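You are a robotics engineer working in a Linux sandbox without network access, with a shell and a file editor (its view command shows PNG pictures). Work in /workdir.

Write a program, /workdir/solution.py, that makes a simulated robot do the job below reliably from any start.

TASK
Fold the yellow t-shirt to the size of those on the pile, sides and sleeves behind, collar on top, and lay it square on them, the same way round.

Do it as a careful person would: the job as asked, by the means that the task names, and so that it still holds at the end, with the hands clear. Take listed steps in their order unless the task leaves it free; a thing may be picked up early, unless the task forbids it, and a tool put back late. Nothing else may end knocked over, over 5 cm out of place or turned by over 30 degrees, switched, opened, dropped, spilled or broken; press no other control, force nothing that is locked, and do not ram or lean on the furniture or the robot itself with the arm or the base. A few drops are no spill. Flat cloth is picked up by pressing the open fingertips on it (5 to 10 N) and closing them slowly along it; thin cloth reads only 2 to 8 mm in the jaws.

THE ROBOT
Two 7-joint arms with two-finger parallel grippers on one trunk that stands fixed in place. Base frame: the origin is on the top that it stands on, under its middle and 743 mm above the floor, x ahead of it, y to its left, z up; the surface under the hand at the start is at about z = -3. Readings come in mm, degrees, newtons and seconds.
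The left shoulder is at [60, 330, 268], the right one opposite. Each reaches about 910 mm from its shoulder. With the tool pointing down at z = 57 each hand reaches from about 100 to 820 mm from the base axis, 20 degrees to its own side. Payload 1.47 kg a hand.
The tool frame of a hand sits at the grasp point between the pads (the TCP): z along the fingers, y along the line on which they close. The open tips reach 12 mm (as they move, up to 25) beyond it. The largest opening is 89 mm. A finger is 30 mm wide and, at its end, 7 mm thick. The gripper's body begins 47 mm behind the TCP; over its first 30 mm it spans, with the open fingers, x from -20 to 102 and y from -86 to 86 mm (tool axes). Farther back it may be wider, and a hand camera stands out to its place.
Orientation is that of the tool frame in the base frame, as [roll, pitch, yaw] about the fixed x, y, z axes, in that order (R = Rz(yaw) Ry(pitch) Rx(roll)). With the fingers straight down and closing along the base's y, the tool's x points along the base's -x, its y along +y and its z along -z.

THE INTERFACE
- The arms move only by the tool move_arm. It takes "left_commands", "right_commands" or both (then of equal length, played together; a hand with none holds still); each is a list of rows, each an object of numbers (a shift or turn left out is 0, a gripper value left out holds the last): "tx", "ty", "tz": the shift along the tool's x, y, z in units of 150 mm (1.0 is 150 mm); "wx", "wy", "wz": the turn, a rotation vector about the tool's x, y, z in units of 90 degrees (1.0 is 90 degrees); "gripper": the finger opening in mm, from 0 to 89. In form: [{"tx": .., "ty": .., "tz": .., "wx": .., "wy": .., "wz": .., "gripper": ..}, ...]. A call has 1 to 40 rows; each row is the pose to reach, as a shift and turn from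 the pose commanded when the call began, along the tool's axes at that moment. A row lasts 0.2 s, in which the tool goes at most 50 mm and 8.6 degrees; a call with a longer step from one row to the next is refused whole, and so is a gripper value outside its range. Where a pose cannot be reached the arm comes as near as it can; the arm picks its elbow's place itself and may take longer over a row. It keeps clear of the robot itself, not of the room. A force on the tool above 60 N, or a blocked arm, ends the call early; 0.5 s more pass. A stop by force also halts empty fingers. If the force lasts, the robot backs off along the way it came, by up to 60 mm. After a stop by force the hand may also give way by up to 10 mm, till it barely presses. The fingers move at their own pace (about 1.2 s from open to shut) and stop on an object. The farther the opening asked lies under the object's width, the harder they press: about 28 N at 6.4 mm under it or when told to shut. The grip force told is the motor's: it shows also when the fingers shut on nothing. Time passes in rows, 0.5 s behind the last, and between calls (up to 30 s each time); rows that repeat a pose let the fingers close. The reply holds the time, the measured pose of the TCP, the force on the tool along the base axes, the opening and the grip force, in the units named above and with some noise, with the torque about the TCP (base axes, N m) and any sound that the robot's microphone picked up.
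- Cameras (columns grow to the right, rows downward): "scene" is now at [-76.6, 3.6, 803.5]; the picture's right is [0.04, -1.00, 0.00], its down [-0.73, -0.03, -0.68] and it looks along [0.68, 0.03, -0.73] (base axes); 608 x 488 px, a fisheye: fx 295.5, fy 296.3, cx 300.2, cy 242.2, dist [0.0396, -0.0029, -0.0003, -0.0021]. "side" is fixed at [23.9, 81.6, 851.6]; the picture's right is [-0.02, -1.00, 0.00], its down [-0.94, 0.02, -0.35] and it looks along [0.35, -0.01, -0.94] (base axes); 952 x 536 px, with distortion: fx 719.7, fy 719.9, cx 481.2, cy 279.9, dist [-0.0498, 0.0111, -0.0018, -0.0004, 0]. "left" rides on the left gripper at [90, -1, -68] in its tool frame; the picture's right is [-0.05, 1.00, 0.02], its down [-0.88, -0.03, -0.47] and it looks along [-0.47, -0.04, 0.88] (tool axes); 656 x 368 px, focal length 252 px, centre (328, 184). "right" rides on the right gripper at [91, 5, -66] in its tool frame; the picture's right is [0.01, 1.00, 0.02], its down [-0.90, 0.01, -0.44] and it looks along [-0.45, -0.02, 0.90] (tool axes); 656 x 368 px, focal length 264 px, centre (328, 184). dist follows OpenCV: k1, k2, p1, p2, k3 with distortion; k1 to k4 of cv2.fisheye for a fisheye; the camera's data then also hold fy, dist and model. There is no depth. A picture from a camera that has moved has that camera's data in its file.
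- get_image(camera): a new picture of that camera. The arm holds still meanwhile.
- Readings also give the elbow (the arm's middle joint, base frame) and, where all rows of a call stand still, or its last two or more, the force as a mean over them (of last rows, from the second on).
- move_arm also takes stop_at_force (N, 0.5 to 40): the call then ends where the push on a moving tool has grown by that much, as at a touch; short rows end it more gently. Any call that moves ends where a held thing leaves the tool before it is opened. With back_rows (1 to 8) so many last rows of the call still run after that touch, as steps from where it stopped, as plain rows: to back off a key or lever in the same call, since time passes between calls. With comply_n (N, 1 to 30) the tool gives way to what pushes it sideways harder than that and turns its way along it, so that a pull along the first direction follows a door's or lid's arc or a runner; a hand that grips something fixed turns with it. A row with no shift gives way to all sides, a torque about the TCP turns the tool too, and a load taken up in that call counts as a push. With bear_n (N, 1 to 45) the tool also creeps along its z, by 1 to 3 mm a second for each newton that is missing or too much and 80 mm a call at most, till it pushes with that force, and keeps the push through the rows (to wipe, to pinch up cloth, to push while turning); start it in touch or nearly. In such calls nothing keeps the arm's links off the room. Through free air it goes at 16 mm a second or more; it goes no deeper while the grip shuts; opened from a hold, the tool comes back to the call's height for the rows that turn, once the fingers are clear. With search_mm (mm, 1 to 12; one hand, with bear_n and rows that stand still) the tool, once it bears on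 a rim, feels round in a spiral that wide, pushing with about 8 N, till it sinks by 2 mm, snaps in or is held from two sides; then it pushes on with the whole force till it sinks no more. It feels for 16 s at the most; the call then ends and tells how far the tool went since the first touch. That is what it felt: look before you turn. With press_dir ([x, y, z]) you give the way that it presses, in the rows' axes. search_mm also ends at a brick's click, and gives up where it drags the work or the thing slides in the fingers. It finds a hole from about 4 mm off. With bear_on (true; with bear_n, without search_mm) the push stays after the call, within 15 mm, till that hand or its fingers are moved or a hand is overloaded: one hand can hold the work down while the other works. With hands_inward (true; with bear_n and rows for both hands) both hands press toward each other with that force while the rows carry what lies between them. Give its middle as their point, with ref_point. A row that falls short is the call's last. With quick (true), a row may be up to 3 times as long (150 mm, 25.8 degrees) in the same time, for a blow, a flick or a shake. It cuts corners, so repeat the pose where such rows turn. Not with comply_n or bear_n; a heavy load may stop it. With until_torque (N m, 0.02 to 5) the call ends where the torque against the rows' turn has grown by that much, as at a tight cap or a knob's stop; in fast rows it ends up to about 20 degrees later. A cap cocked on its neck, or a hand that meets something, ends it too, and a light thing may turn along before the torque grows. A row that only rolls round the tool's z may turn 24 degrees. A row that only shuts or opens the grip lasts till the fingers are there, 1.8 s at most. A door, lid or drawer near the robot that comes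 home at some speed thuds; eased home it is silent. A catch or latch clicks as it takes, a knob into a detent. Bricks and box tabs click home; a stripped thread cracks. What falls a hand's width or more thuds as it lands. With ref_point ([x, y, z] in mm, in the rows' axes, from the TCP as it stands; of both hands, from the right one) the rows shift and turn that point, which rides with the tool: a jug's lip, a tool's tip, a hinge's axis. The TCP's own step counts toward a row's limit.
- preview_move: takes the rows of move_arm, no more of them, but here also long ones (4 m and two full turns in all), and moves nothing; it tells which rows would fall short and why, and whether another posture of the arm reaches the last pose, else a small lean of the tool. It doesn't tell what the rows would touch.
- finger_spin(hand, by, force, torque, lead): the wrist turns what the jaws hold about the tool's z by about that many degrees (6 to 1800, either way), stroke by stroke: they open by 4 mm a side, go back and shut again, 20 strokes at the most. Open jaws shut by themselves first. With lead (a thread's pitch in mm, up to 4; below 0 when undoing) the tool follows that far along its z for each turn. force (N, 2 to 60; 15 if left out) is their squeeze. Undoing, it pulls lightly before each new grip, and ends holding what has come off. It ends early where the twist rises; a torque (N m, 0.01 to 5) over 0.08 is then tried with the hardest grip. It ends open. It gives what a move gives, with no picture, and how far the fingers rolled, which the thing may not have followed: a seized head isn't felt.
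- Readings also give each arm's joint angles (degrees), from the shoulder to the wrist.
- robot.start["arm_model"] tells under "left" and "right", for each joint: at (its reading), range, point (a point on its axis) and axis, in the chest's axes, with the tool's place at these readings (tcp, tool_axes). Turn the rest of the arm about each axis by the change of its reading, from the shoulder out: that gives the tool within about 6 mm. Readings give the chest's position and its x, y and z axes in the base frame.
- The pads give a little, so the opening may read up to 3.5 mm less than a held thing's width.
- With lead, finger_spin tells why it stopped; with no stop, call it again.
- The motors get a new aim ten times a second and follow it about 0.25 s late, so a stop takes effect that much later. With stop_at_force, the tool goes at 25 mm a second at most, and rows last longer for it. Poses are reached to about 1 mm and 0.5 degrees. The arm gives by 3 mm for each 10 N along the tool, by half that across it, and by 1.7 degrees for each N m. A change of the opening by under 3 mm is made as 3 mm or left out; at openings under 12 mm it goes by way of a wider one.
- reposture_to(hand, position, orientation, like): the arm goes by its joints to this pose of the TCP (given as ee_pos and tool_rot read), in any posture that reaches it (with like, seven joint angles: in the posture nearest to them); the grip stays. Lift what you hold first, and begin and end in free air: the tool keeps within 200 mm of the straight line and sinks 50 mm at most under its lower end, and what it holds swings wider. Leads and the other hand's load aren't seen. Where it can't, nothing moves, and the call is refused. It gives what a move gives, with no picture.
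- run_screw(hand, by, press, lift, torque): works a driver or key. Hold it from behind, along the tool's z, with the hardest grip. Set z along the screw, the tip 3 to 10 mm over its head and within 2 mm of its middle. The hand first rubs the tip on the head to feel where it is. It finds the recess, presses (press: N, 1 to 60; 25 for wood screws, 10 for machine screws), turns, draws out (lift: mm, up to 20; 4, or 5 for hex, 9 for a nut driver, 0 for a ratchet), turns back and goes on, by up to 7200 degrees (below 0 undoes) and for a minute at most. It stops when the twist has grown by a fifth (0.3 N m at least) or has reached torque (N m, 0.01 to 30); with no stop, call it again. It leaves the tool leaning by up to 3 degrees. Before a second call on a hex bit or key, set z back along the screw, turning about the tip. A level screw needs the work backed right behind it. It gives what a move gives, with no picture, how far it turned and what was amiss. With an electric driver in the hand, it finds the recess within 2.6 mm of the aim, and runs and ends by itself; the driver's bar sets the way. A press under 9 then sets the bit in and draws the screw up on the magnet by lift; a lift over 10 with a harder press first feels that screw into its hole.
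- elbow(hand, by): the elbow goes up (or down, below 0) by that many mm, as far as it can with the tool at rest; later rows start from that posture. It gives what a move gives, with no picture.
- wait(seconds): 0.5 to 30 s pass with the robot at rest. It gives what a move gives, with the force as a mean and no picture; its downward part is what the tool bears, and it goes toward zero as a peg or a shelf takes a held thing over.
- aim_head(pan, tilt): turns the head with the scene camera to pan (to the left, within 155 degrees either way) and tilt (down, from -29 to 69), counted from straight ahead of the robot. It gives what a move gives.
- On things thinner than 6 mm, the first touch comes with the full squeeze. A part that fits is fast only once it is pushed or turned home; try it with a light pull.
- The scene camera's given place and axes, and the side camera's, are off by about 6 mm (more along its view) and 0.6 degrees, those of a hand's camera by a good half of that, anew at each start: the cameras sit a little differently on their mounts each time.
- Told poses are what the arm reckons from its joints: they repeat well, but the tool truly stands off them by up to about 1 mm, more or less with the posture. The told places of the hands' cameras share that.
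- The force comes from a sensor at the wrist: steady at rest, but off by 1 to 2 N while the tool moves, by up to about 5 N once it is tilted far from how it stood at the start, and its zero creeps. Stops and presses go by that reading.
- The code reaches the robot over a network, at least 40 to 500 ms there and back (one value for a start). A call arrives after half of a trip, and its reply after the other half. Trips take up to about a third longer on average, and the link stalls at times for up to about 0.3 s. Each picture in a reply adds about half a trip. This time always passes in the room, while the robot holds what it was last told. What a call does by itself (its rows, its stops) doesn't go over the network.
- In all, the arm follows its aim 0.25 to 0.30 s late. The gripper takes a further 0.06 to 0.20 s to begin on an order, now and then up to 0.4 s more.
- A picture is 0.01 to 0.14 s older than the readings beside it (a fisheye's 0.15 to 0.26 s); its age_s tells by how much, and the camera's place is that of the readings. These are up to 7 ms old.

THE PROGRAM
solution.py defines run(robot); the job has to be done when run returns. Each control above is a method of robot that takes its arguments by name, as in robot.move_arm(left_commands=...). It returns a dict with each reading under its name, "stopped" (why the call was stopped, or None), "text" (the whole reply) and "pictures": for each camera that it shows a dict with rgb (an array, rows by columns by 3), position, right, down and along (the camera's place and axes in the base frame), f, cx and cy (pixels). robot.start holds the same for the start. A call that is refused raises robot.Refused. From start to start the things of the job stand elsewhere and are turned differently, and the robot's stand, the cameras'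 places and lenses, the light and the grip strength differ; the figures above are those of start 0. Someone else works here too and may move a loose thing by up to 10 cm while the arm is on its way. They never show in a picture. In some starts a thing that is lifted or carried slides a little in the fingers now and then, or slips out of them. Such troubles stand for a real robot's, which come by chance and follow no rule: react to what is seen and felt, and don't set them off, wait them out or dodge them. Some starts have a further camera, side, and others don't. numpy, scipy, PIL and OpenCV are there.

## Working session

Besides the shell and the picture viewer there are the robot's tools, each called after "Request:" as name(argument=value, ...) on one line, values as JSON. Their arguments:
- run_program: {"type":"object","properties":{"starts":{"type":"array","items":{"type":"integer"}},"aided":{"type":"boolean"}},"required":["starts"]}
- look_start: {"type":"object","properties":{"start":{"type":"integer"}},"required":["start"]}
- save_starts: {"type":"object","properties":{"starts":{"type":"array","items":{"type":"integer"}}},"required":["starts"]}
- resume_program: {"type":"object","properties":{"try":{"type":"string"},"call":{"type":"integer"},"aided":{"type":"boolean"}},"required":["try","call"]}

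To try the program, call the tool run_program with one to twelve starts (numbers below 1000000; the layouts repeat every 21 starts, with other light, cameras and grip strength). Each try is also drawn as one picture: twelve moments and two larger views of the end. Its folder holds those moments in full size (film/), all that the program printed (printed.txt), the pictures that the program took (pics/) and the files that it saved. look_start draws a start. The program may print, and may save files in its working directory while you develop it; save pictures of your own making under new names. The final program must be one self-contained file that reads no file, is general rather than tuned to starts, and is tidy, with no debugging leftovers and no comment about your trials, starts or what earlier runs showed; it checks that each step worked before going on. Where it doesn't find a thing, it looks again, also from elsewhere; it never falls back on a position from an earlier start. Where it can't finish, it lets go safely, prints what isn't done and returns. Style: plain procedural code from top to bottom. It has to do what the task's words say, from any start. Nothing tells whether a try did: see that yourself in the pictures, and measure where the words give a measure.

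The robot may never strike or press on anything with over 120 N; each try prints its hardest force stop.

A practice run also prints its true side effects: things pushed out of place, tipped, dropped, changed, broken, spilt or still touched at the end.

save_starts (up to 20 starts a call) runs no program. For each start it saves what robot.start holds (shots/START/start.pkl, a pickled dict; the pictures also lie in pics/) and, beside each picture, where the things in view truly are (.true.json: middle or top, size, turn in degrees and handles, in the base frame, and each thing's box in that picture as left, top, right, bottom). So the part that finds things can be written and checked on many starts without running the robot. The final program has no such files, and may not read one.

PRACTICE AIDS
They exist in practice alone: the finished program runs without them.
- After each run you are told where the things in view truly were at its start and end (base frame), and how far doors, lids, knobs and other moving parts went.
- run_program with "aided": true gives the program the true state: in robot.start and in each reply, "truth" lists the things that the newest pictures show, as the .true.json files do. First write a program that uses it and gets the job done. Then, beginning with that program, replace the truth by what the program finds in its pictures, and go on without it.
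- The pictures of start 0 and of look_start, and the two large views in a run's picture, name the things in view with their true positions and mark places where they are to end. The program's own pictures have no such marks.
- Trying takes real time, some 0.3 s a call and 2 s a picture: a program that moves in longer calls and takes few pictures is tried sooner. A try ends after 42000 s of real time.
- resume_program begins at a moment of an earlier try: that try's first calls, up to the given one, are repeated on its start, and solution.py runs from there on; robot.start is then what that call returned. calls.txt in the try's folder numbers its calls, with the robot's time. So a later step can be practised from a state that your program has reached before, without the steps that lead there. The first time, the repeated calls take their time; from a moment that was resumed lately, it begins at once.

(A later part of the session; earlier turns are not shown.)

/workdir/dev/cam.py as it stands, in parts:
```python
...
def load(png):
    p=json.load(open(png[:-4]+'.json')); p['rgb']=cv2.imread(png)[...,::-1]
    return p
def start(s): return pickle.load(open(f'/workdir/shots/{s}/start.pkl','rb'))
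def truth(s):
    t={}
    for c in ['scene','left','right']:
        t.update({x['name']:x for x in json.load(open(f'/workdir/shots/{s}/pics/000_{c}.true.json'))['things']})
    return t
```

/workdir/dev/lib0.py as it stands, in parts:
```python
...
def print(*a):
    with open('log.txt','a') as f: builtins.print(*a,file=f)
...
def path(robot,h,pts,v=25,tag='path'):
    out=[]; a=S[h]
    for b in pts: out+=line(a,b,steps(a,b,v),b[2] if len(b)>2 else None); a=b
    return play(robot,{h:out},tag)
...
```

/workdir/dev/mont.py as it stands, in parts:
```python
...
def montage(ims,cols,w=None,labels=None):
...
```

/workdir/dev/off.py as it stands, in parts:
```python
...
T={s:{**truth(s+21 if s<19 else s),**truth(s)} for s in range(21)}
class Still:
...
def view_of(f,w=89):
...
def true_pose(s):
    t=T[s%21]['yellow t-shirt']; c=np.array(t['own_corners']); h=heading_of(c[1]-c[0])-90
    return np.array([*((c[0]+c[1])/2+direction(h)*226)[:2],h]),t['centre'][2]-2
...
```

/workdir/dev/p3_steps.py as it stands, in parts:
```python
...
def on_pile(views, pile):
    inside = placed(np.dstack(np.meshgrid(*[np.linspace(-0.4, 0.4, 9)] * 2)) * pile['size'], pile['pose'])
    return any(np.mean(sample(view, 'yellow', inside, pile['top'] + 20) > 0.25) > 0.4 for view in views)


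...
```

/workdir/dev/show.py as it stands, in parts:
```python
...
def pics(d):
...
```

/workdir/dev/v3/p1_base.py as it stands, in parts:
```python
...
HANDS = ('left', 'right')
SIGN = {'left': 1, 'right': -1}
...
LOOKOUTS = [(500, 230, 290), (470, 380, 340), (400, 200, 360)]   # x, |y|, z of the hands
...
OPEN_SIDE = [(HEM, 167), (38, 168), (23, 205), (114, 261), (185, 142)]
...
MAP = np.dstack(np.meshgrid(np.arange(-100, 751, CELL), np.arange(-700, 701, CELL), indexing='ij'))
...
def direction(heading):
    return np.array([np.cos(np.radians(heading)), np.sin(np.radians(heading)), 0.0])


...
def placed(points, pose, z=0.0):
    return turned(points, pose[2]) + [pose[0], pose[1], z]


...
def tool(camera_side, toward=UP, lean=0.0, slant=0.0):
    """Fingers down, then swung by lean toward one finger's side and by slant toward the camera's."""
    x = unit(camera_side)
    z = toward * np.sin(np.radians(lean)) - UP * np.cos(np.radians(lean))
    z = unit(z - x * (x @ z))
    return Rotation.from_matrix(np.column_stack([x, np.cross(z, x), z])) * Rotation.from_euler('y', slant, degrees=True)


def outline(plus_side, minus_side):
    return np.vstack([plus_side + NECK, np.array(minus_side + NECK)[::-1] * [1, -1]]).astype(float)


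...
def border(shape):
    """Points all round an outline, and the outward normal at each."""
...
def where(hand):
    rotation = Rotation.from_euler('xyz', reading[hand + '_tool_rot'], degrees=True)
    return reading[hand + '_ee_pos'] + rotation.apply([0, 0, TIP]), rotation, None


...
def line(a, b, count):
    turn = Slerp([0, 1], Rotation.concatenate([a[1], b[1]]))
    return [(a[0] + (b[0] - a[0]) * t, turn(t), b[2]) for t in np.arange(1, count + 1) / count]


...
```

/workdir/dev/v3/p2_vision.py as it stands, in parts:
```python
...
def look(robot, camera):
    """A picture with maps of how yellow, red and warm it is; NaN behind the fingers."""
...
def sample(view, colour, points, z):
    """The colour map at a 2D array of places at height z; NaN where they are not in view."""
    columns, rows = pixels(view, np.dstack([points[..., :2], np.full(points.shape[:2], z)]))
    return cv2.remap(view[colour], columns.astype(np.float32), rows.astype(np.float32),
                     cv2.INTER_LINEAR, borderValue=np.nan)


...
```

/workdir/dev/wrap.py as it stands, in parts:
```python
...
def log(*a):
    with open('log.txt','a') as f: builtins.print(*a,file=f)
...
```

View /workdir/runs/019_start107/film.png

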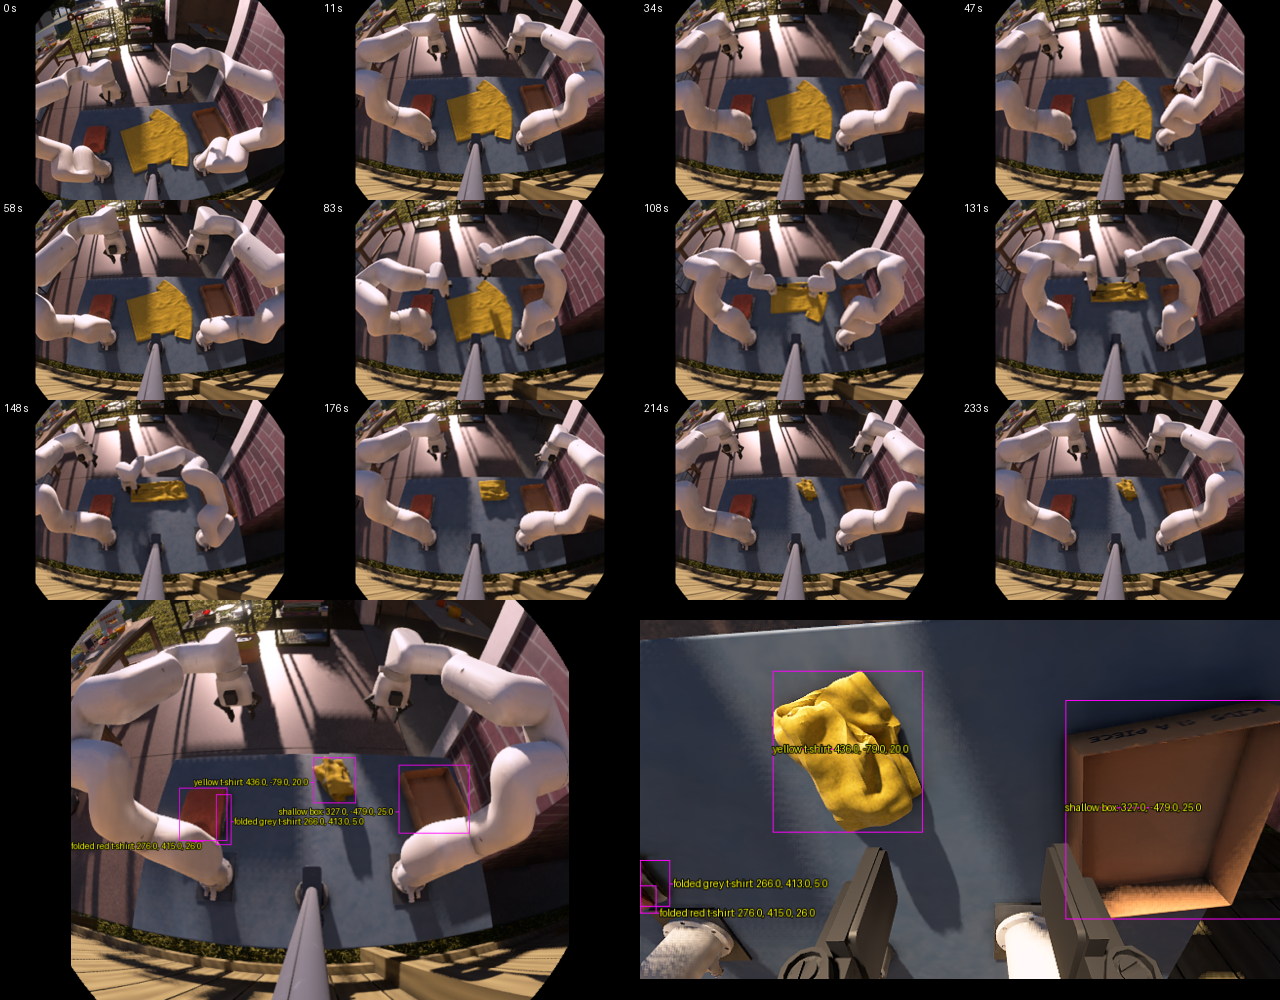

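View /workdir/runs/019_start114/film.png

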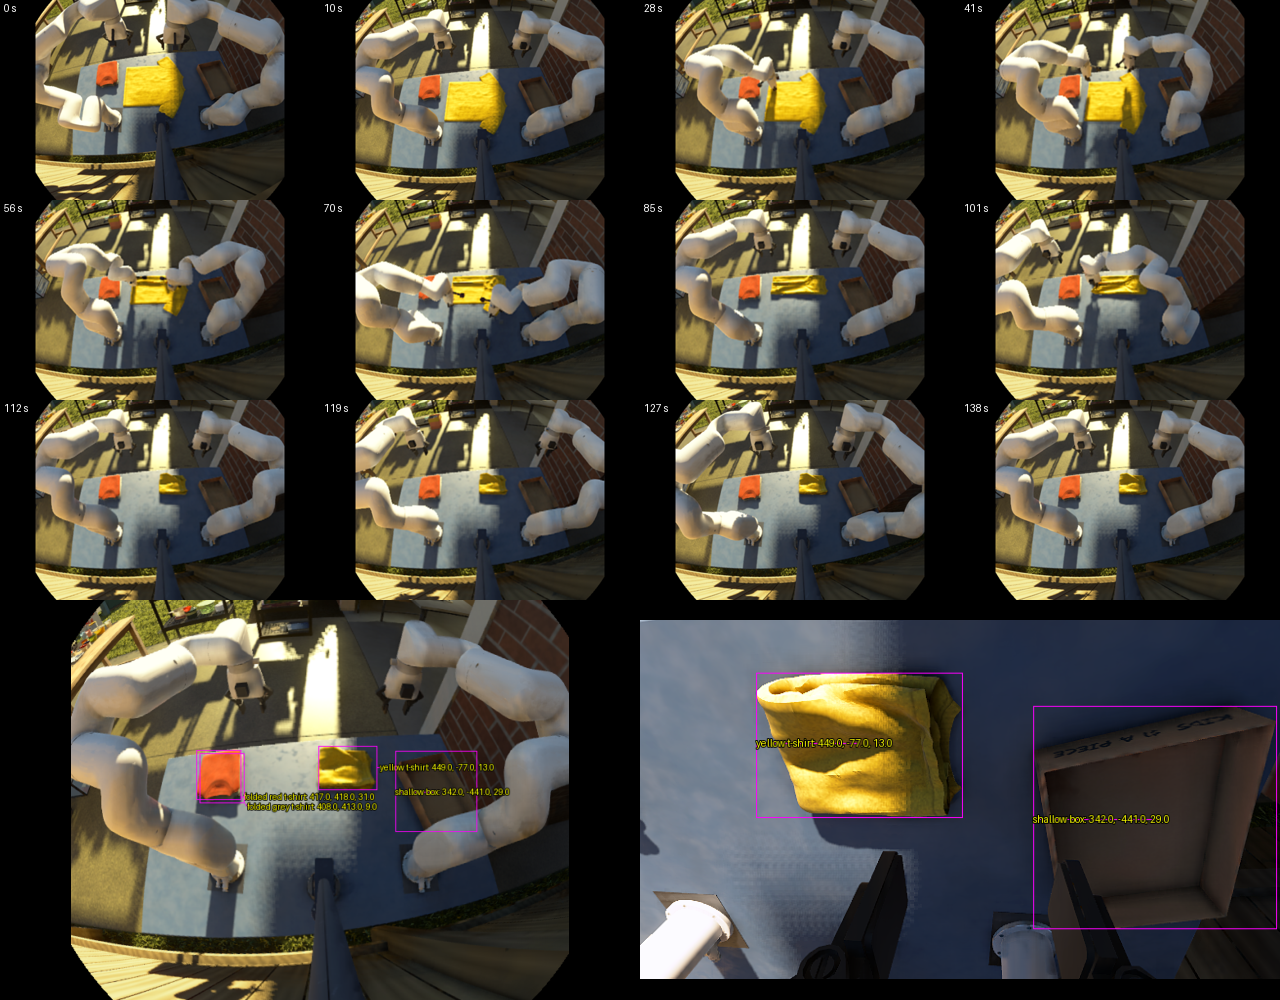

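```bash
cd /workdir/runs; cut -c1-200 019_start107/log.txt | grep -v let_go | head -32; ls 019_start107/pics/*.png | head -24 | xargs -n1 basename | tr '\n' ' '; ls 019_start114/pics/*.png | xargs -n1 basename | tr '\n' ' '; cat ../dev/mont.py; ls -d 0* | wc -l; ls ../shots | wc -l
```

```text
1 run t=1(0)  
    shirt [266,-44,-3] [[34,122,-3],[350,228,-3],[541,-73,-2],[63,-233,-2]] [330,-237,-3] 4
2 set_posture t=5(2) l 499 229 289.8 F-0 -0 0.3 w88.8 e83 
3 set_posture t=9(5) r 499 -230 290.1 F-0 -0 0.1 w88.8 e83 
4 stand_back t=10(5) l 499 230 289.8 F-0 -0 0.0 w60.0 e85 | r 499 -230 290.0 F-0 -0 0.0 w60.0 e83 
9 look_down t=16(10) r 406 -412 302.0 F0 -0 0.1 w88.8 e55 
  > fit in fit_pile [[384.0, -476.9, -82.6], [1.139, 1.05], 'n122/122 a0.70 a5=0.62 [-14,16]'] moved [4.0, -6.9, 1.4]
  > fit in fit_pile [[382.1, -464.2, 99.6], [1.139, 1.052], 'n122/122 a0.70 a5=0.64 [-14,16]'] moved [2.1, 5.8, 3.6]
11 feel_height t=18(13) r 432 -485 134.6 F0 -0 0.0 w30.0 e86 
12 feel_height t=23(16) r 432 -485 24.1 F0 -0 0.4 w30.0 e160 STOP stopped in row 13 (right hand): the force on the tool changed by as much as was asked; the commanded pose now lies on the row's line, 
13 feel_height t=25(18) r 432 -485 134.4 F0 -0 -0.1 w30.0 e85 
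  > feel_height in measure_pile 0.1
  > fit in fit_pile [[395.8, -458.0, -82.6], [1.07, 1.004], 'n122/122 a0.51 a5=0.50 [-2,16]'] moved [5.8, -3.0, 1.4]
  > fit in fit_pile [[389.4, -439.2, 100.0], [0.998, 1.043], 'n122/122 a0.48 a5=0.41 [-14,16]'] moved [-0.6, 15.8, 4.0]
17 stand_back t=33(24) l 470 380 340.2 F0 -0 -0.5 w60.0 e46 | r 469 -379 339.3 F0 0 0.0 w60.0 e44 
22 look_down t=39(30) r 405 -418 303.2 F0 0 0.0 w88.8 e59 
  > fit in fit_pile [[384.3, -476.9, -82.4], [1.14, 1.056], 'n122/122 a0.70 a5=0.64 [-15,16]'] moved [-0.658, -1.949, 1.606]
  > fit in fit_pile [[384.3, -464.2, 99.7], [1.135, 1.035], 'n122/122 a0.70 a5=0.61 [-13,16]'] moved [-0.7, 10.8, 3.7]
24 feel_height t=41(33) r 435 -484 133.6 F0 0 0.1 w30.0 e88 
25 feel_height t=47(37) r 435 -485 23.8 F0 0 0.4 w30.0 e159 STOP stopped in row 12 (right hand): the force on the tool changed by as much as was asked; the commanded pose now lies on the row's line, a
26 feel_height t=48(38) r 434 -484 134.6 F-0 0 -0.1 w30.0 e87 
  > feel_height in measure_pile -0.2
  > fit in fit_pile [[396.4, -456.3, -82.4], [1.06, 1.006], 'n122/122 a0.51 a5=0.50 [-1,16]'] moved [6.4, -1.3, 1.6]
  > fit in fit_pile [[389.9, -439.0, 100.4], [0.998, 1.048], 'n122/122 a0.48 a5=0.41 [-13,16]'] moved [-0.1, 16.0, 4.4]
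30 stand_back t=57(45) l 399 200 360.3 F0 -0 0.2 w60.0 e-6 | r 400 -201 360.4 F0 -0 0.0 w60.0 e-2 
31 set_posture t=58(45) l 400 200 359.7 F0 -0 -0.2 w60.0 e-1 
36 look_down t=64(52) l 346 392 304.9 F1 -0 0.3 w88.8 e19 
  > fit in fit_pile [[280.2, 415.2, 2.1], [0.988, 1.015], 'n122/122 a0.97 a5=0.63 [-16,10]'] moved [0.2, 0.2, -2.9]
  > fit in fit_pile [[271.1, 414.6, 180.8], [0.995, 1.009], 'n122/122 a0.98 a5=0.93 [-16,3]'] moved [-8.9, -0.4, -4.2]
38 feel_height t=66(55) l 322 434 134.8 F0 -0 0.0 w29.5 e-31 
39 feel_height t=71(58) l 322 435 60.9 F0 0 0.2 w29.5 e33 STOP stopped in row 9 (left hand): the force on the tool changed by as much as was asked; the commanded pose now lies on the row's line, as fa
40 feel_height t=72(60) l 321 434 133.7 F0 -0 0.1 w29.5 e-31 
000_left.png 000_right.png 000_scene.png 000_side.png 006_left.png 008_right.png 009_scene.png 010_right.png 013_right.png 023_left.png 024_right.png 026_scene.png 027_right.png 030_right.png 042_left.png 043_right.png 044_scene.png 045_left.png 048_left.png 058_left.png 059_right.png 064_left.png 065_right.png 067_left.png 000_left.png 000_right.png 000_scene.png 000_side.png 006_left.png 007_right.png 008_scene.png 009_left.png 011_left.png 022_left.png 023_right.png 028_left.png 029_right.png 031_left.png 032_right.png 043_left.png 044_right.png 045_scene.png 047_left.png 048_right.png 059_left.png 060_right.png 061_scene.png 065_right.png 074_left.png 075_right.png 077_scene.png 084_left.png 085_right.png 086_scene.png 093_left.png 094_right.png 095_scene.png 100_left.png 101_right.png 102_scene.png import sys,cv2,numpy as np
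def montage(ims,cols,w=None,labels=None):
    out=[]
    for i,im in enumerate(ims):
        if w: im=cv2.resize(im,(w,int(im.shape[0]*w/im.shape[1])),interpolation=cv2.INTER_AREA)
        im=im.copy()
        if labels: cv2.putText(im,str(labels[i]),(5,20),0,0.6,(255,255,255),2)
        out.append(im)
    h=max(i.shape[0] for i in out); w=max(i.shape[1] for i in out)
    rows=(len(out)+cols-1)//cols
    M=np.zeros((rows*h,cols*w,3),np.uint8)
    for i,im in enumerate(out):
        M[i//cols*h:i//cols*h+im.shape[0],i%cols*w:i%cols*w+im.shape[1]]=im
    return M
if __name__=='__main__':
    o,cols,w=sys.argv[1],int(sys.argv[2]),int(sys.argv[3]); fs=sys.argv[4:]
    cv2.imwrite(o,montage([cv2.imread(f) for f in fs],cols,w,[f.replace('/pics','').replace('.png','')[-28:] for f in fs]))
113
40
```

```bash
cd /workdir/dev; cat > hem.py <<'E'
import re,glob,sys,numpy as np
for d in sorted(sum([glob.glob(f'/workdir/runs/{a}*') for a in sys.argv[1:]],[])):
    L=open(d+'/log.txt').read().split('\n')
    i=[k for k,l in enumerate(L) if re.match(r'\d+ fold_in_half',l)]
    if not i: continue
    i=i[0]; S=lambda l:np.array(eval(l.split()[2]))
    pose=eval(re.findall(r"'stage': 2, 'pose': (\[.*?\])",'\n'.join(L[:i]))[-1]); a=np.radians(pose[2]); u=np.array([np.cos(a),np.sin(a),0]); v=np.array([-u[1],u[0],0])
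    sh=[k for k,l in enumerate(L) if l.startswith('    shirt')]; b=[k for k in sh if k<i]; af=[k for k in sh if k>i]
    p=[k for k in range(i) if re.match(r'\d+ pinch',L[k])]
    H=lambda l:np.array(list(map(float,l.split()[4:7])))
    c0=S(L[b[-2]])[:2]-H(L[p[-2]]); c1=S(L[af[0]])[:2]-H(L[i]); c2=S(L[af[1]])[:2]-np.array(eval(L[af[1]].split()[3]))
    print(d[-12:].replace('start',''),'v',(c0@v).round(),'held z',c1[:,2].round(),'end u',(c2@u).round(),'top',L[af[1]].split()[-1])
E
python hem.py 017 018 019
```

```text
018_100 v [-0. 12.] held z [-1.  1.] end u [4. 4.] top 54
018_101 v [ 4. 20.] held z [-1.  4.] end u [5. 7.] top 34
018_102 v [-1. 14.] held z [-1.  0.] end u [2. 4.] top 31
018_103 v [ 2. 22.] held z [1. 1.] end u [22. 22.] top 36
018_104 v [ 4. 14.] held z [5. 3.] end u [ 3. -0.] top 33
/018_90 v [-2. 16.] held z [2. 4.] end u [8. 8.] top 36
/018_94 v [-3.  5.] held z [ 3. -2.] end u [6. 0.] top 30
/018_95 v [ 6. 20.] held z [-2.  4.] end u [ 9. 14.] top 31
/018_96 v [-3. 12.] held z [-2. -3.] end u [-2. -5.] top 33
/018_97 v [-1. 11.] held z [-3.  2.] end u [4. 8.] top 32
/018_98 v [-7. 12.] held z [ 1. -1.] end u [18. 14.] top 33
/018_99 v [ 2. 17.] held z [-2.  1.] end u [14.  8.] top 37
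019_105 v [ 5. 20.] held z [0. 1.] end u [19. 18.] top 36
019_106 v [ 0. 22.] held z [7. 1.] end u [14. 10.] top 27
019_107 v [-11.  23.] held z [ 4. -7.] end u [11.  3.] top 32
019_108 v [-10.  23.] held z [-1.  0.] end u [ 2. -3.] top 33
019_109 v [-8. 16.] held z [ 5. -2.] end u [8. 4.] top 25
019_110 v [-10.  22.] held z [  3. -46.] end u [ 10. -19.] top 34
019_111 v [-12.  21.] held z [ 5. -3.] end u [7. 3.] top 31
019_112 v [-1. 28.] held z [ -2. -45.] end u [  5. -19.] top 49
019_113 v [ 1. 20.] held z [-2. -1.] end u [ 1. -1.] top 45
019_114 v [-11.  28.] held z [  5. -44.] end u [  2. -45.] top 58
019_121 v [-7. 25.] held z [-1. -9.] end u [6. 5.] top 33
019_122 v [ 0. 22.] held z [-4.  4.] end u [14. 18.] top 31
```

Request:
save_starts(starts=[1000,1001,1002,1003,1004,1005,1006,1007,1008,1009,1010,1011,1012,1013,1014,1015,1016,1017,1018,1019])

```text
shots/1000: start.pkl, pics/000_scene.true.json, pics/000_right.true.json, pics/000_left.true.json, pics/000_side.true.json
shots/1001: start.pkl, pics/000_scene.true.json, pics/000_right.true.json, pics/000_left.true.json, pics/000_side.true.json
shots/1002: start.pkl, pics/000_scene.true.json, pics/000_right.true.json, pics/000_left.true.json, pics/000_side.true.json
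shots/1003: start.pkl, pics/000_scene.true.json, pics/000_right.true.json, pics/000_left.true.json, pics/000_side.true.json
shots/1004: start.pkl, pics/000_scene.true.json, pics/000_right.true.json, pics/000_left.true.json, pics/000_side.true.json
shots/1005: start.pkl, pics/000_scene.true.json, pics/000_right.true.json, pics/000_left.true.json, pics/000_side.true.json
shots/1006: start.pkl, pics/000_scene.true.json, pics/000_right.true.json, pics/000_left.true.json, pics/000_side.true.json
shots/1007: start.pkl, pics/000_scene.true.json, pics/000_right.true.json, pics/000_left.true.json, pics/000_side.true.json
shots/1008: start.pkl, pics/000_scene.true.json, pics/000_right.true.json, pics/000_left.true.json, pics/000_side.true.json
shots/1009: start.pkl, pics/000_scene.true.json, pics/000_right.true.json, pics/000_left.true.json, pics/000_side.true.json
shots/1010: start.pkl, pics/000_scene.true.json, pics/000_right.true.json, pics/000_left.true.json, pics/000_side.true.json
shots/1011: start.pkl, pics/000_scene.true.json, pics/000_right.true.json, pics/000_left.true.json, pics/000_side.true.json
shots/1012: start.pkl, pics/000_scene.true.json, pics/000_right.true.json, pics/000_left.true.json, pics/000_side.true.json
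shots/1013: start.pkl, pics/000_scene.true.json, pics/000_right.true.json, pics/000_left.true.json, pics/000_side.true.json
shots/1014: start.pkl, pics/000_scene.true.json, pics/000_right.true.json, pics/000_left.true.json, pics/000_side.true.json
shots/1015: start.pkl, pics/000_scene.true.json, pics/000_right.true.json, pics/000_left.true.json, pics/000_side.true.json
shots/1016: start.pkl, pics/000_scene.true.json, pics/000_right.true.json, pics/000_left.true.json, pics/000_side.true.json
shots/1017: start.pkl, pics/000_scene.true.json, pics/000_right.true.json, pics/000_left.true.json, pics/000_side.true.json
shots/1018: start.pkl, pics/000_scene.true.json, pics/000_right.true.json, pics/000_left.true.json, pics/000_side.true.json
shots/1019: start.pkl, pics/000_scene.true.json, pics/000_right.true.json, pics/000_left.true.json, pics/000_side.true.json
```

Request:
save_starts(starts=[1020,1021,1022,1023,1024,1025,1026,1027,1028,1029,1030,1031,1032,1033,1034,1035,1036,1037,1038,1039])

```text
shots/1020: start.pkl, pics/000_scene.true.json, pics/000_right.true.json, pics/000_left.true.json, pics/000_side.true.json
shots/1021: start.pkl, pics/000_scene.true.json, pics/000_right.true.json, pics/000_left.true.json, pics/000_side.true.json
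shots/1022: start.pkl, pics/000_scene.true.json, pics/000_right.true.json, pics/000_left.true.json, pics/000_side.true.json
shots/1023: start.pkl, pics/000_scene.true.json, pics/000_right.true.json, pics/000_left.true.json, pics/000_side.true.json
shots/1024: start.pkl, pics/000_scene.true.json, pics/000_right.true.json, pics/000_left.true.json, pics/000_side.true.json
shots/1025: start.pkl, pics/000_scene.true.json, pics/000_right.true.json, pics/000_left.true.json, pics/000_side.true.json
shots/1026: start.pkl, pics/000_scene.true.json, pics/000_right.true.json, pics/000_left.true.json, pics/000_side.true.json
shots/1027: start.pkl, pics/000_scene.true.json, pics/000_right.true.json, pics/000_left.true.json, pics/000_side.true.json
shots/1028: start.pkl, pics/000_scene.true.json, pics/000_right.true.json, pics/000_left.true.json, pics/000_side.true.json
shots/1029: start.pkl, pics/000_scene.true.json, pics/000_right.true.json, pics/000_left.true.json, pics/000_side.true.json
shots/1030: start.pkl, pics/000_scene.true.json, pics/000_right.true.json, pics/000_left.true.json, pics/000_side.true.json
shots/1031: start.pkl, pics/000_scene.true.json, pics/000_right.true.json, pics/000_left.true.json, pics/000_side.true.json
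shots/1032: start.pkl, pics/000_scene.true.json, pics/000_right.true.json, pics/000_left.true.json, pics/000_side.true.json
shots/1033: start.pkl, pics/000_scene.true.json, pics/000_right.true.json, pics/000_left.true.json, pics/000_side.true.json
shots/1034: start.pkl, pics/000_scene.true.json, pics/000_right.true.json, pics/000_left.true.json, pics/000_side.true.json
shots/1035: start.pkl, pics/000_scene.true.json, pics/000_right.true.json, pics/000_left.true.json, pics/000_side.true.json
shots/1036: start.pkl, pics/000_scene.true.json, pics/000_right.true.json, pics/000_left.true.json, pics/000_side.true.json
shots/1037: start.pkl, pics/000_scene.true.json, pics/000_right.true.json, pics/000_left.true.json, pics/000_side.true.json
shots/1038: start.pkl, pics/000_scene.true.json, pics/000_right.true.json, pics/000_left.true.json, pics/000_side.true.json
shots/1039: start.pkl, pics/000_scene.true.json, pics/000_right.true.json, pics/000_left.true.json, pics/000_side.true.json
```

Request:
save_starts(starts=[1040,1041,1042,1043,1044,1045,1046,1047,1048,1049,1050,1051,1052,1053,1054,1055,1056,1057,1058,1059])

```text
shots/1040: start.pkl, pics/000_scene.true.json, pics/000_right.true.json, pics/000_left.true.json, pics/000_side.true.json
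shots/1041: start.pkl, pics/000_scene.true.json, pics/000_right.true.json, pics/000_left.true.json, pics/000_side.true.json
shots/1042: start.pkl, pics/000_scene.true.json, pics/000_right.true.json, pics/000_left.true.json, pics/000_side.true.json
shots/1043: start.pkl, pics/000_scene.true.json, pics/000_right.true.json, pics/000_left.true.json, pics/000_side.true.json
shots/1044: start.pkl, pics/000_scene.true.json, pics/000_right.true.json, pics/000_left.true.json, pics/000_side.true.json
shots/1045: start.pkl, pics/000_scene.true.json, pics/000_right.true.json, pics/000_left.true.json, pics/000_side.true.json
shots/1046: start.pkl, pics/000_scene.true.json, pics/000_right.true.json, pics/000_left.true.json, pics/000_side.true.json
shots/1047: start.pkl, pics/000_scene.true.json, pics/000_right.true.json, pics/000_left.true.json, pics/000_side.true.json
shots/1048: start.pkl, pics/000_scene.true.json, pics/000_right.true.json, pics/000_left.true.json, pics/000_side.true.json
shots/1049: start.pkl, pics/000_scene.true.json, pics/000_right.true.json, pics/000_left.true.json, pics/000_side.true.json
shots/1050: start.pkl, pics/000_scene.true.json, pics/000_right.true.json, pics/000_left.true.json, pics/000_side.true.json
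shots/1051: start.pkl, pics/000_scene.true.json, pics/000_right.true.json, pics/000_left.true.json, pics/000_side.true.json
shots/1052: start.pkl, pics/000_scene.true.json, pics/000_right.true.json, pics/000_left.true.json, pics/000_side.true.json
shots/1053: start.pkl, pics/000_scene.true.json, pics/000_right.true.json, pics/000_left.true.json, pics/000_side.true.json
shots/1054: start.pkl, pics/000_scene.true.json, pics/000_right.true.json, pics/000_left.true.json, pics/000_side.true.json
shots/1055: start.pkl, pics/000_scene.true.json, pics/000_right.true.json, pics/000_left.true.json, pics/000_side.true.json
shots/1056: start.pkl, pics/000_scene.true.json, pics/000_right.true.json, pics/000_left.true.json, pics/000_side.true.json
shots/1057: start.pkl, pics/000_scene.true.json, pics/000_right.true.json, pics/000_left.true.json, pics/000_side.true.json
shots/1058: start.pkl, pics/000_scene.true.json, pics/000_right.true.json, pics/000_left.true.json, pics/000_side.true.json
shots/1059: start.pkl, pics/000_scene.true.json, pics/000_right.true.json, pics/000_left.true.json, pics/000_side.true.json
```

Request:
save_starts(starts=[1060,1061,1062,1063,1064,1065,1066,1067,1068,1069,1070,1071,1072,1073,1074,1075,1076,1077,1078,1079])

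```text
shots/1060: start.pkl, pics/000_scene.true.json, pics/000_right.true.json, pics/000_left.true.json, pics/000_side.true.json
shots/1061: start.pkl, pics/000_scene.true.json, pics/000_right.true.json, pics/000_left.true.json, pics/000_side.true.json
shots/1062: start.pkl, pics/000_scene.true.json, pics/000_right.true.json, pics/000_left.true.json, pics/000_side.true.json
shots/1063: start.pkl, pics/000_scene.true.json, pics/000_right.true.json, pics/000_left.true.json, pics/000_side.true.json
shots/1064: start.pkl, pics/000_scene.true.json, pics/000_right.true.json, pics/000_left.true.json, pics/000_side.true.json
shots/1065: start.pkl, pics/000_scene.true.json, pics/000_right.true.json, pics/000_left.true.json, pics/000_side.true.json
shots/1066: start.pkl, pics/000_scene.true.json, pics/000_right.true.json, pics/000_left.true.json, pics/000_side.true.json
shots/1067: start.pkl, pics/000_scene.true.json, pics/000_right.true.json, pics/000_left.true.json, pics/000_side.true.json
shots/1068: start.pkl, pics/000_scene.true.json, pics/000_right.true.json, pics/000_left.true.json, pics/000_side.true.json
shots/1069: start.pkl, pics/000_scene.true.json, pics/000_right.true.json, pics/000_left.true.json, pics/000_side.true.json
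shots/1070: start.pkl, pics/000_scene.true.json, pics/000_right.true.json, pics/000_left.true.json, pics/000_side.true.json
shots/1071: start.pkl, pics/000_scene.true.json, pics/000_right.true.json, pics/000_left.true.json, pics/000_side.true.json
shots/1072: start.pkl, pics/000_scene.true.json, pics/000_right.true.json, pics/000_left.true.json, pics/000_side.true.json
shots/1073: start.pkl, pics/000_scene.true.json, pics/000_right.true.json, pics/000_left.true.json, pics/000_side.true.json
shots/1074: start.pkl, pics/000_scene.true.json, pics/000_right.true.json, pics/000_left.true.json, pics/000_side.true.json
shots/1075: start.pkl, pics/000_scene.true.json, pics/000_right.true.json, pics/000_left.true.json, pics/000_side.true.json
shots/1076: start.pkl, pics/000_scene.true.json, pics/000_right.true.json, pics/000_left.true.json, pics/000_side.true.json
shots/1077: start.pkl, pics/000_scene.true.json, pics/000_right.true.json, pics/000_left.true.json, pics/000_side.true.json
shots/1078: start.pkl, pics/000_scene.true.json, pics/000_right.true.json, pics/000_left.true.json, pics/000_side.true.json
shots/1079: start.pkl, pics/000_scene.true.json, pics/000_right.true.json, pics/000_left.true.json, pics/000_side.true.json
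```

Request:
save_starts(starts=[1080,1081,1082,1083,1084,1085,1086,1087,1088,1089,1090,1091,1092,1093,1094,1095,1096,1097,1098,1099])

```text
shots/1080: start.pkl, pics/000_scene.true.json, pics/000_right.true.json, pics/000_left.true.json, pics/000_side.true.json
shots/1081: start.pkl, pics/000_scene.true.json, pics/000_right.true.json, pics/000_left.true.json, pics/000_side.true.json
shots/1082: start.pkl, pics/000_scene.true.json, pics/000_right.true.json, pics/000_left.true.json, pics/000_side.true.json
shots/1083: start.pkl, pics/000_scene.true.json, pics/000_right.true.json, pics/000_left.true.json, pics/000_side.true.json
shots/1084: start.pkl, pics/000_scene.true.json, pics/000_right.true.json, pics/000_left.true.json, pics/000_side.true.json
shots/1085: start.pkl, pics/000_scene.true.json, pics/000_right.true.json, pics/000_left.true.json, pics/000_side.true.json
shots/1086: start.pkl, pics/000_scene.true.json, pics/000_right.true.json, pics/000_left.true.json, pics/000_side.true.json
shots/1087: start.pkl, pics/000_scene.true.json, pics/000_right.true.json, pics/000_left.true.json, pics/000_side.true.json
shots/1088: start.pkl, pics/000_scene.true.json, pics/000_right.true.json, pics/000_left.true.json, pics/000_side.true.json
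shots/1089: start.pkl, pics/000_scene.true.json, pics/000_right.true.json, pics/000_left.true.json, pics/000_side.true.json
shots/1090: start.pkl, pics/000_scene.true.json, pics/000_right.true.json, pics/000_left.true.json, pics/000_side.true.json
shots/1091: start.pkl, pics/000_scene.true.json, pics/000_right.true.json, pics/000_left.true.json, pics/000_side.true.json
shots/1092: start.pkl, pics/000_scene.true.json, pics/000_right.true.json, pics/000_left.true.json, pics/000_side.true.json
shots/1093: start.pkl, pics/000_scene.true.json, pics/000_right.true.json, pics/000_left.true.json, pics/000_side.true.json
shots/1094: start.pkl, pics/000_scene.true.json, pics/000_right.true.json, pics/000_left.true.json, pics/000_side.true.json
shots/1095: start.pkl, pics/000_scene.true.json, pics/000_right.true.json, pics/000_left.true.json, pics/000_side.true.json
shots/1096: start.pkl, pics/000_scene.true.json, pics/000_right.true.json, pics/000_left.true.json, pics/000_side.true.json
shots/1097: start.pkl, pics/000_scene.true.json, pics/000_right.true.json, pics/000_left.true.json, pics/000_side.true.json
shots/1098: start.pkl, pics/000_scene.true.json, pics/000_right.true.json, pics/000_left.true.json, pics/000_side.true.json
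shots/1099: start.pkl, pics/000_scene.true.json, pics/000_right.true.json, pics/000_left.true.json, pics/000_side.true.json
```

```bash
cd /workdir/dev; cat > col.py <<'E'
from off import *; from cam import start
def views_start(s):
    r=start(s); return [look(Still(r),c) for c in ('left','right','scene')]
if __name__=='__main__':
  R=[]
  for s in sorted(int(x) for x in os.listdir('/workdir/shots')):
    V=views_start(s); t={**T[s%21],**truth(s)}; G=np.dstack(np.meshgrid(*[np.linspace(-55,55,12)]*2)); o=[s]
    for v in V:
        def at(name,c,dz):
            if name not in t: return np.nan
            p=t[name]['centre']; a=sample(v,c,G+p[:2],p[2]+dz); return np.nanmedian(a) if np.isfinite(a).mean()>.5 else np.nan
        far=MAP[MAP[:,0,0]>610]
        o+=[at('yellow t-shirt','yellow',0),at('shallow box','yellow',-25),np.nanpercentile(np.r_[sample(v,'yellow',far,0).ravel(),0],90),at('folded red t-shirt','red',10),at('shallow box','red',-25),np.nanpercentile(np.r_[sample(v,'red',far,0).ravel(),0],90),at('folded red t-shirt','yellow',10),at('yellow t-shirt','red',0)]
    R.append(o)
  R=np.array(R); np.save('col.npy',R); np.set_printoptions(precision=2,suppress=True,linewidth=150)
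  for k,c in enumerate(('left','right','scene')):
    for j,n in enumerate(('Y shirt','Y box','Y ground','R pile','R box','R ground','Y pile','R shirt')):
        a=R[:,1+8*k+j]; o=np.argsort(np.where(np.isnan(a),np.nanmedian(a),a)); print(c,n,np.nanpercentile(a,[0,5,50,95,100]),R[o[:3] if j in(0,3) else o[-3:],0].astype(int))
E
python col.py 2>&1 | grep -v Warn
```

```text
  a=R[:,1+8*k+j]; o=np.argsort(np.where(np.isnan(a),np.nanmedian(a),a)); print(c,n,np.nanpercentile(a,[0,5,50,95,100]),R[o[:3] if j in(0,3) else o[-3:],0].astype(int))
  return _nanquantile_unchecked(
left Y shirt [0.33 0.43 0.68 1.1  1.21] [1049 1030   38]
left Y box [nan nan nan nan nan] [1009 1010 1011]
left Y ground [-0.09 -0.04  0.1   0.26  0.43] [1076 1075 1062]
left R pile [0.34 0.5  0.68 0.94 0.98] [  21   32 1028]
left R box [nan nan nan nan nan] [1009 1010 1011]
left R ground [-0.06 -0.03  0.08  0.2   0.27] [  18 1048 1072]
left Y pile [-0.76 -0.67 -0.37 -0.02  0.08] [18 21 32]
left R shirt [-0.41 -0.34 -0.19  0.01  0.14] [1046 1030 1049]
right Y shirt [0.43 0.49 0.66 0.95 1.11] [   2 1056 1079]
right Y box [-0.1  -0.02  0.12  0.29  0.33] [   8 1013 1053]
right Y ground [-0.1  -0.04  0.07  0.28  0.35] [1098 1075 1084]
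right R pile [nan nan nan nan nan] [1056 1048 1049]
right R box [-0.02 -0.    0.13  0.25  0.37] [1001 1002 1015]
right R ground [-0.04 -0.01  0.1   0.28  0.43] [  15 1015 1008]
right Y pile [nan nan nan nan nan] [1009 1010 1011]
right R shirt [-0.37 -0.32 -0.18 -0.02  0.  ] [1001 1079 1002]
scene Y shirt [0.28 0.43 0.66 1.02 1.27] [   2 1086    4]
scene Y box [-0.13 -0.06  0.09  0.27  0.53] [1038 1069 1062]
scene Y ground [-0.13 -0.07  0.08  0.2   0.47] [1069 1064 1062]
scene R pile [0.42 0.47 0.68 0.85 1.06] [1048    7   32]
scene R box [-0.1  -0.01  0.12  0.28  0.37] [1020 1098 1002]
scene R ground [-0.07 -0.01  0.09  0.2   0.27] [1088 1002 1009]
scene Y pile [-0.81 -0.65 -0.39 -0.09  0.01] [18 20 32]
scene R shirt [-0.5  -0.38 -0.16  0.02  0.07] [   2 1098 1002]
```

```bash
cd /workdir/dev; cat > col2.py <<'E'
import warnings; warnings.simplefilter('ignore')
from col import *
import matplotlib; matplotlib.use('Agg'); import matplotlib.pyplot as plt
E
python col2.py 2>&1 | tail -1
cat > col2.py <<'E'
import warnings; warnings.simplefilter('ignore')
from col import *
D=[]
for s in sorted(int(x) for x in os.listdir('/workdir/shots')):
    V=views_start(s); t={**T[s%21],**truth(s)}; G=np.dstack(np.meshgrid(*[np.linspace(-55,55,12)]*2))
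    for k,v in enumerate(V):
        L=np.log(cv2.GaussianBlur(v['rgb'].astype('f4'),(0,0),.8)+8); L[np.isnan(v['red'])]=np.nan; v['rg']=L[...,0]-L[...,1]; v['gb']=L[...,1]-L[...,2]
        def at(P,z):
            a=np.array([sample(v,c,P,z) for c in('rg','gb')]).reshape(2,-1); return np.nanmedian(a,1) if np.isfinite(a).mean()>.3 else [np.nan]*2
        o=[at(G+t[n]['centre'][:2],t[n]['centre'][2]+dz) if n in t else [np.nan]*2 for n,dz in(('yellow t-shirt',0),('folded red t-shirt',10),('shallow box',-25))]
        p,n=border(outline(OPEN_SIDE,OPEN_SIDE)); o.append(at(placed(p+25*n,true_pose(s)[0])[None],0)); o.append([np.nanmedian(v['rg']),np.nanmedian(v['gb'])]); o.append([s,k]); D.append(o)
D=np.array(D); np.save('col2.npy',D); ims=[]
for ref in (None,3):
    im=np.full((600,600,3),40,'u1'); X=D[:,:4]-(D[:,ref:ref+1]-np.nanmedian(D[:,ref],0) if ref else 0)
    f=lambda p:(int(150+p[0]*300),int(480-p[1]*300))
    for g in np.arange(-.5,1.6,.5): cv2.line(im,f((g,-1)),f((g,2)),(90,)*3); cv2.line(im,f((-1,g)),f((2,g)),(90,)*3)
    for x in X:
        for p,c in zip(x,((0,230,255),(60,60,255),(255,255,255),(255,150,0))):
            if np.isfinite(p).all(): cv2.circle(im,f(p),2,c,-1)
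    ims.append(im)
cv2.imwrite('m1.png',np.hstack(ims))
R=np.load('col.npy')
for k in range(3):
    a=R[:,1+8*k:9+8*k]
    for n,m in (('Y',a[:,0]-np.fmax(a[:,1],a[:,2])),('R',a[:,3]-np.fmax(a[:,4],a[:,5]))): o=np.argsort(m)[:4]; print(k,n,m[o].round(2),R[o,0].astype(int))
E
python col2.py
```

```text
ModuleNotFoundError: No module named 'matplotlib'
0 Y [0.27 0.34 0.34 0.36] [1030 1013 1071 1062]
0 R [0.27 0.29 0.32 0.39] [  18   32   21 1072]
1 Y [0.3  0.33 0.34 0.38] [1076   28 1013    2]
1 R [nan nan nan nan] [1056 1048 1049 1050]
2 Y [0.2  0.2  0.21 0.22] [1035 1024   34 1047]
2 R [0.24 0.26 0.26 0.32] [1032   18   20 1054]
```

View /workdir/dev/m1.png

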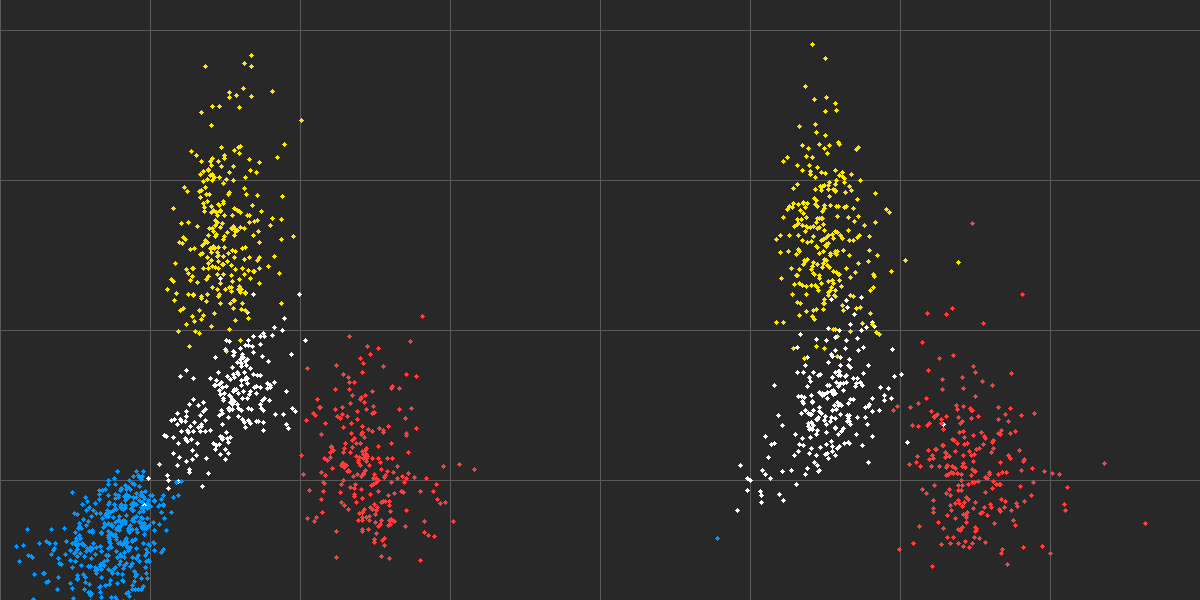

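```bash
cd /workdir/dev; cat > sets.py <<'E'
"""all saved triples of lookout views, with what is known of them"""
import warnings; warnings.simplefilter('ignore')
from off import *; from cam import start
def triples(prefixes=('009','010','011','012','013','015','016','017','018','019','02','03')):
    for d in sorted(sum([glob.glob(f'/workdir/runs/{a}*') for a in prefixes],[])):
        if not os.path.exists(d+'/pics.pkl'): continue
        fs=[f for f in sorted(glob.glob(d+'/pics/*.png')) if '/000_' not in f]
        for i,f in enumerate(fs):
            if f.endswith('scene.png') and fs[i-2].endswith('left.png') and fs[i-1].endswith('right.png'): yield int(d.split('start')[1]),fs[i-2:i+1]
def shots():
    for s in sorted(int(x) for x in os.listdir('/workdir/shots')): yield s,None
def views_of(s,fs):
    if fs: return [view_of(f) for f in fs]
    r=start(s); return [look(Still(r),c) for c in ('left','right','scene')]
E
cat > peak.py <<'E'
from sets import *; from multiprocessing import Pool
cv2.setNumThreads(1)
def one(a):
    s,fs=a; V=views_of(s,fs); o=[]
    pile=np.array(T[s%21]['folded red t-shirt']['centre'][:2])
    for c,z in (('red',30),('yellow',6)):
        Ls=np.array([sample(v,c,MAP,z) for v in V])
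        own=np.linalg.norm(MAP-pile,axis=2)<230
        if c=='yellow': own|=(MAP[...,0]<600)&(abs(MAP[...,1]+20)<330)
        for M in (np.nanmean(Ls,0),np.nanmax(Ls,0)):
            S=cv2.blur(np.nan_to_num(M),(25,25)); o+=[S[own].max(),S[~own].max()]
    return o,on_pile(V,dict(pose=np.r_[pile,0],size=np.array([180,180]),top=40))
A=list(triples())+list(shots())
with Pool(os.cpu_count()) as p: R=p.map(one,A)
done=np.array([r[1] for r in R]); R=np.array([r[0] for r in R]); print(len(A),done.sum(),os.cpu_count())
for k,n in enumerate(('red mean','red max','yellow mean','yellow max')):
    m=R[:,2*k+1]/R[:,2*k]; m[done]=0; o=np.argsort(-m)[:7]; print(n,np.percentile(m[~done],[50,95]).round(2),[(A[i][0],A[i][1][0][-12:-9] if A[i][1] else '',round(float(m[i]),2)) for i in o])
E
time python peak.py
```

```text
multiprocessing.pool.RemoteTraceback: 
"""
Traceback (most recent call last):
  File "/workdir/dev/peak.py", line 4, in one
    s,fs=a; V=views_of(s,fs); o=[]
              ~~~~~~~~^^^^^^
  File "/workdir/dev/sets.py", line 13, in views_of
    if fs: return [view_of(f) for f in fs]
                   ~~~~~~~^^^
  File "/workdir/dev/off.py", line 21, in view_of
    return look(Still(r),cam)
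  File "/workdir/dev/p2_vision.py", line 33, in look
    view['position'] = view['position'] + where(camera)[1].apply(camera_shift.get(camera, np.zeros(3)))
                                          ~~~~~^^^^^^^^
  File "/workdir/dev/p1_base.py", line 108, in where
    rotation = Rotation.from_euler('xyz', reading[hand + '_tool_rot'], degrees=True)
                                          ~~~~~~~^^^^^^^^^^^^^^^^^^^^
KeyError: 'left_tool_rot'
"""

The above exception was the direct cause of the following exception:

Traceback (most recent call last):
  File "/workdir/dev/peak.py", line 14, in <module>
    with Pool(os.cpu_count()) as p: R=p.map(one,A)
                                      ~~~~~^^^^^^^
KeyError: 'left_tool_rot'

real	0m2.078s
user	0m3.497s
sys	0m0.420s
```

```bash
cd /workdir/dev; sed -i "s|if not os.path.exists(d+'/pics.pkl'): continue|if not os.path.exists(d+'/pics.pkl') or not any('left_tool_rot' in q for q in pickle.load(open(d+'/pics.pkl','rb'))): continue|" sets.py; time python peak.py 2>&1 | tail -8; python - <<'E'
import pickle,glob
for d in sorted(glob.glob('/workdir/runs/*/pics.pkl'))[::8]: print(d,list(pickle.load(open(d,'rb'))[0])[:7])
E
```

```text
140 0 2
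red mean [0.35 0.66] [(21, '', 0.93), (1008, '', 0.88), (1054, '', 0.77), (1009, '', 0.74), (1074, '', 0.72), (1088, '', 0.72), (1057, '', 0.71)]
red max [0.39 0.71] [(1054, '', 0.94), (1056, '', 0.89), (1008, '', 0.83), (21, '', 0.8), (1072, '', 0.78), (7, '', 0.74), (1067, '', 0.73)]
yellow mean [0.24 0.56] [(1057, '', 0.72), (1035, '', 0.69), (1024, '', 0.66), (36, '', 0.65), (1089, '', 0.62), (1047, '', 0.62), (1062, '', 0.6)]
yellow max [0.27 0.54] [(1035, '', 0.74), (1024, '', 0.68), (34, '', 0.67), (1062, '', 0.66), (36, '', 0.65), (1057, '', 0.6), (1089, '', 0.55)]
/workdir/runs/011_start63/pics.pkl ['camera', 'by', 'n', 'position']
/workdir/runs/012_start65/pics.pkl ['camera', 'by', 'n', 'position']
/workdir/runs/012_start73/pics.pkl ['camera', 'by', 'n', 'position']
/workdir/runs/015_start83/pics.pkl ['camera', 'by', 'n', 'position']
/workdir/runs/016_start79/pics.pkl ['camera', 'by', 'n', 'position']
/workdir/runs/017_start82/pics.pkl ['camera', 'by', 'n', 'position']
/workdir/runs/017_start93/pics.pkl ['camera', 'by', 'n', 'position']
/workdir/runs/018_start95/pics.pkl ['camera', 'by', 'n', 'position']
/workdir/runs/019_start108/pics.pkl ['camera', 'by', 'n', 'position']
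/workdir/runs/019_start122/pics.pkl ['camera', 'by', 'n', 'position']
real	0m2.433s
user	0m4.136s
sys	0m0.494s
```

```bash
cd /workdir/dev; python - <<'E'
s=open('sets.py').read()
s=s.replace(" or not any('left_tool_rot' in q for q in pickle.load(open(d+'/pics.pkl','rb')))","").replace("        if not os.path.exists(d+'/pics.pkl'): continue\n","")
s=s.replace("prefixes=('009','010','011','012','013','015','016','017','018','019','02','03')","prefixes=('0',)")
s=s.replace("def views_of","""def lview(f):
    p=load(f); cam=f.split('_')[-1][:-4]; r={'pictures':{cam:p}}
    if cam in HANDS:
        q=min([np.multiply(l,[1,SIGN[cam],1]) for l in LOOKOUTS+[(470,230,290)]],key=lambda l:np.linalg.norm(l+[90,0,67]-p['position']))
        r.update({cam+'_ee_pos':q,cam+'_tool_rot':tool(direction(0)).as_euler('xyz',degrees=True),cam+'_grip_width':60})
    return look(Still(r),cam)
def views_of""").replace("[view_of(f) for f in fs]","[lview(f) for f in fs]")
open('sets.py','w').write(s)
E
time python peak.py 2>&1 | tail -8
```

```text
472 32 2
red mean [0.4  0.69] [(21, '', 0.93), (1008, '', 0.88), (1054, '', 0.77), (1009, '', 0.74), (80, '061', 0.74), (80, '061', 0.73), (80, '007', 0.73)]
red max [0.41 0.7 ] [(1054, '', 0.94), (1056, '', 0.89), (1008, '', 0.83), (112, '006', 0.8), (21, '', 0.8), (112, '044', 0.8), (112, '060', 0.79)]
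yellow mean [0.26 0.64] [(102, '075', 1.03), (48, '005', 1.03), (102, '060', 0.98), (102, '044', 0.94), (81, '061', 0.92), (81, '076', 0.92), (81, '068', 0.92)]
yellow max [0.35 0.77] [(48, '005', 1.22), (102, '075', 1.16), (102, '044', 1.13), (102, '007', 1.12), (102, '060', 1.1), (4, '006', 0.9), (82, '077', 0.82)]
real	0m11.931s
user	0m20.161s
sys	0m2.311s
```

```bash
cd /workdir/dev; cat > pk2.py <<'E'
from sets import *
A=list(triples()); ims=[];lab=[]
for s,n in ((102,'075'),(48,'005'),(81,'061'),(4,'006'),(82,'077'),(114,'074')):
    fs=[f for q,f in A if q==s and f[0][-12:-9]==n][0]; V=views_of(s,fs)
    M=np.nan_to_num(np.nanmean([sample(v,'yellow',MAP,6) for v in V],0))[::-1,::-1]
    a=cv2.resize(cv2.applyColorMap(np.clip(M*200+40,0,255).astype('u1'),cv2.COLORMAP_TURBO),(350,212)); b=cv2.resize(top(V[2],0,(-100,750),s=.5),(350,212),interpolation=cv2.INTER_AREA)
    ims.append(np.vstack([b,a])); lab.append(s)
cv2.imwrite('m1.png',montage(ims,3,None,lab))
E
python pk2.py
```

```text
(no output)
```

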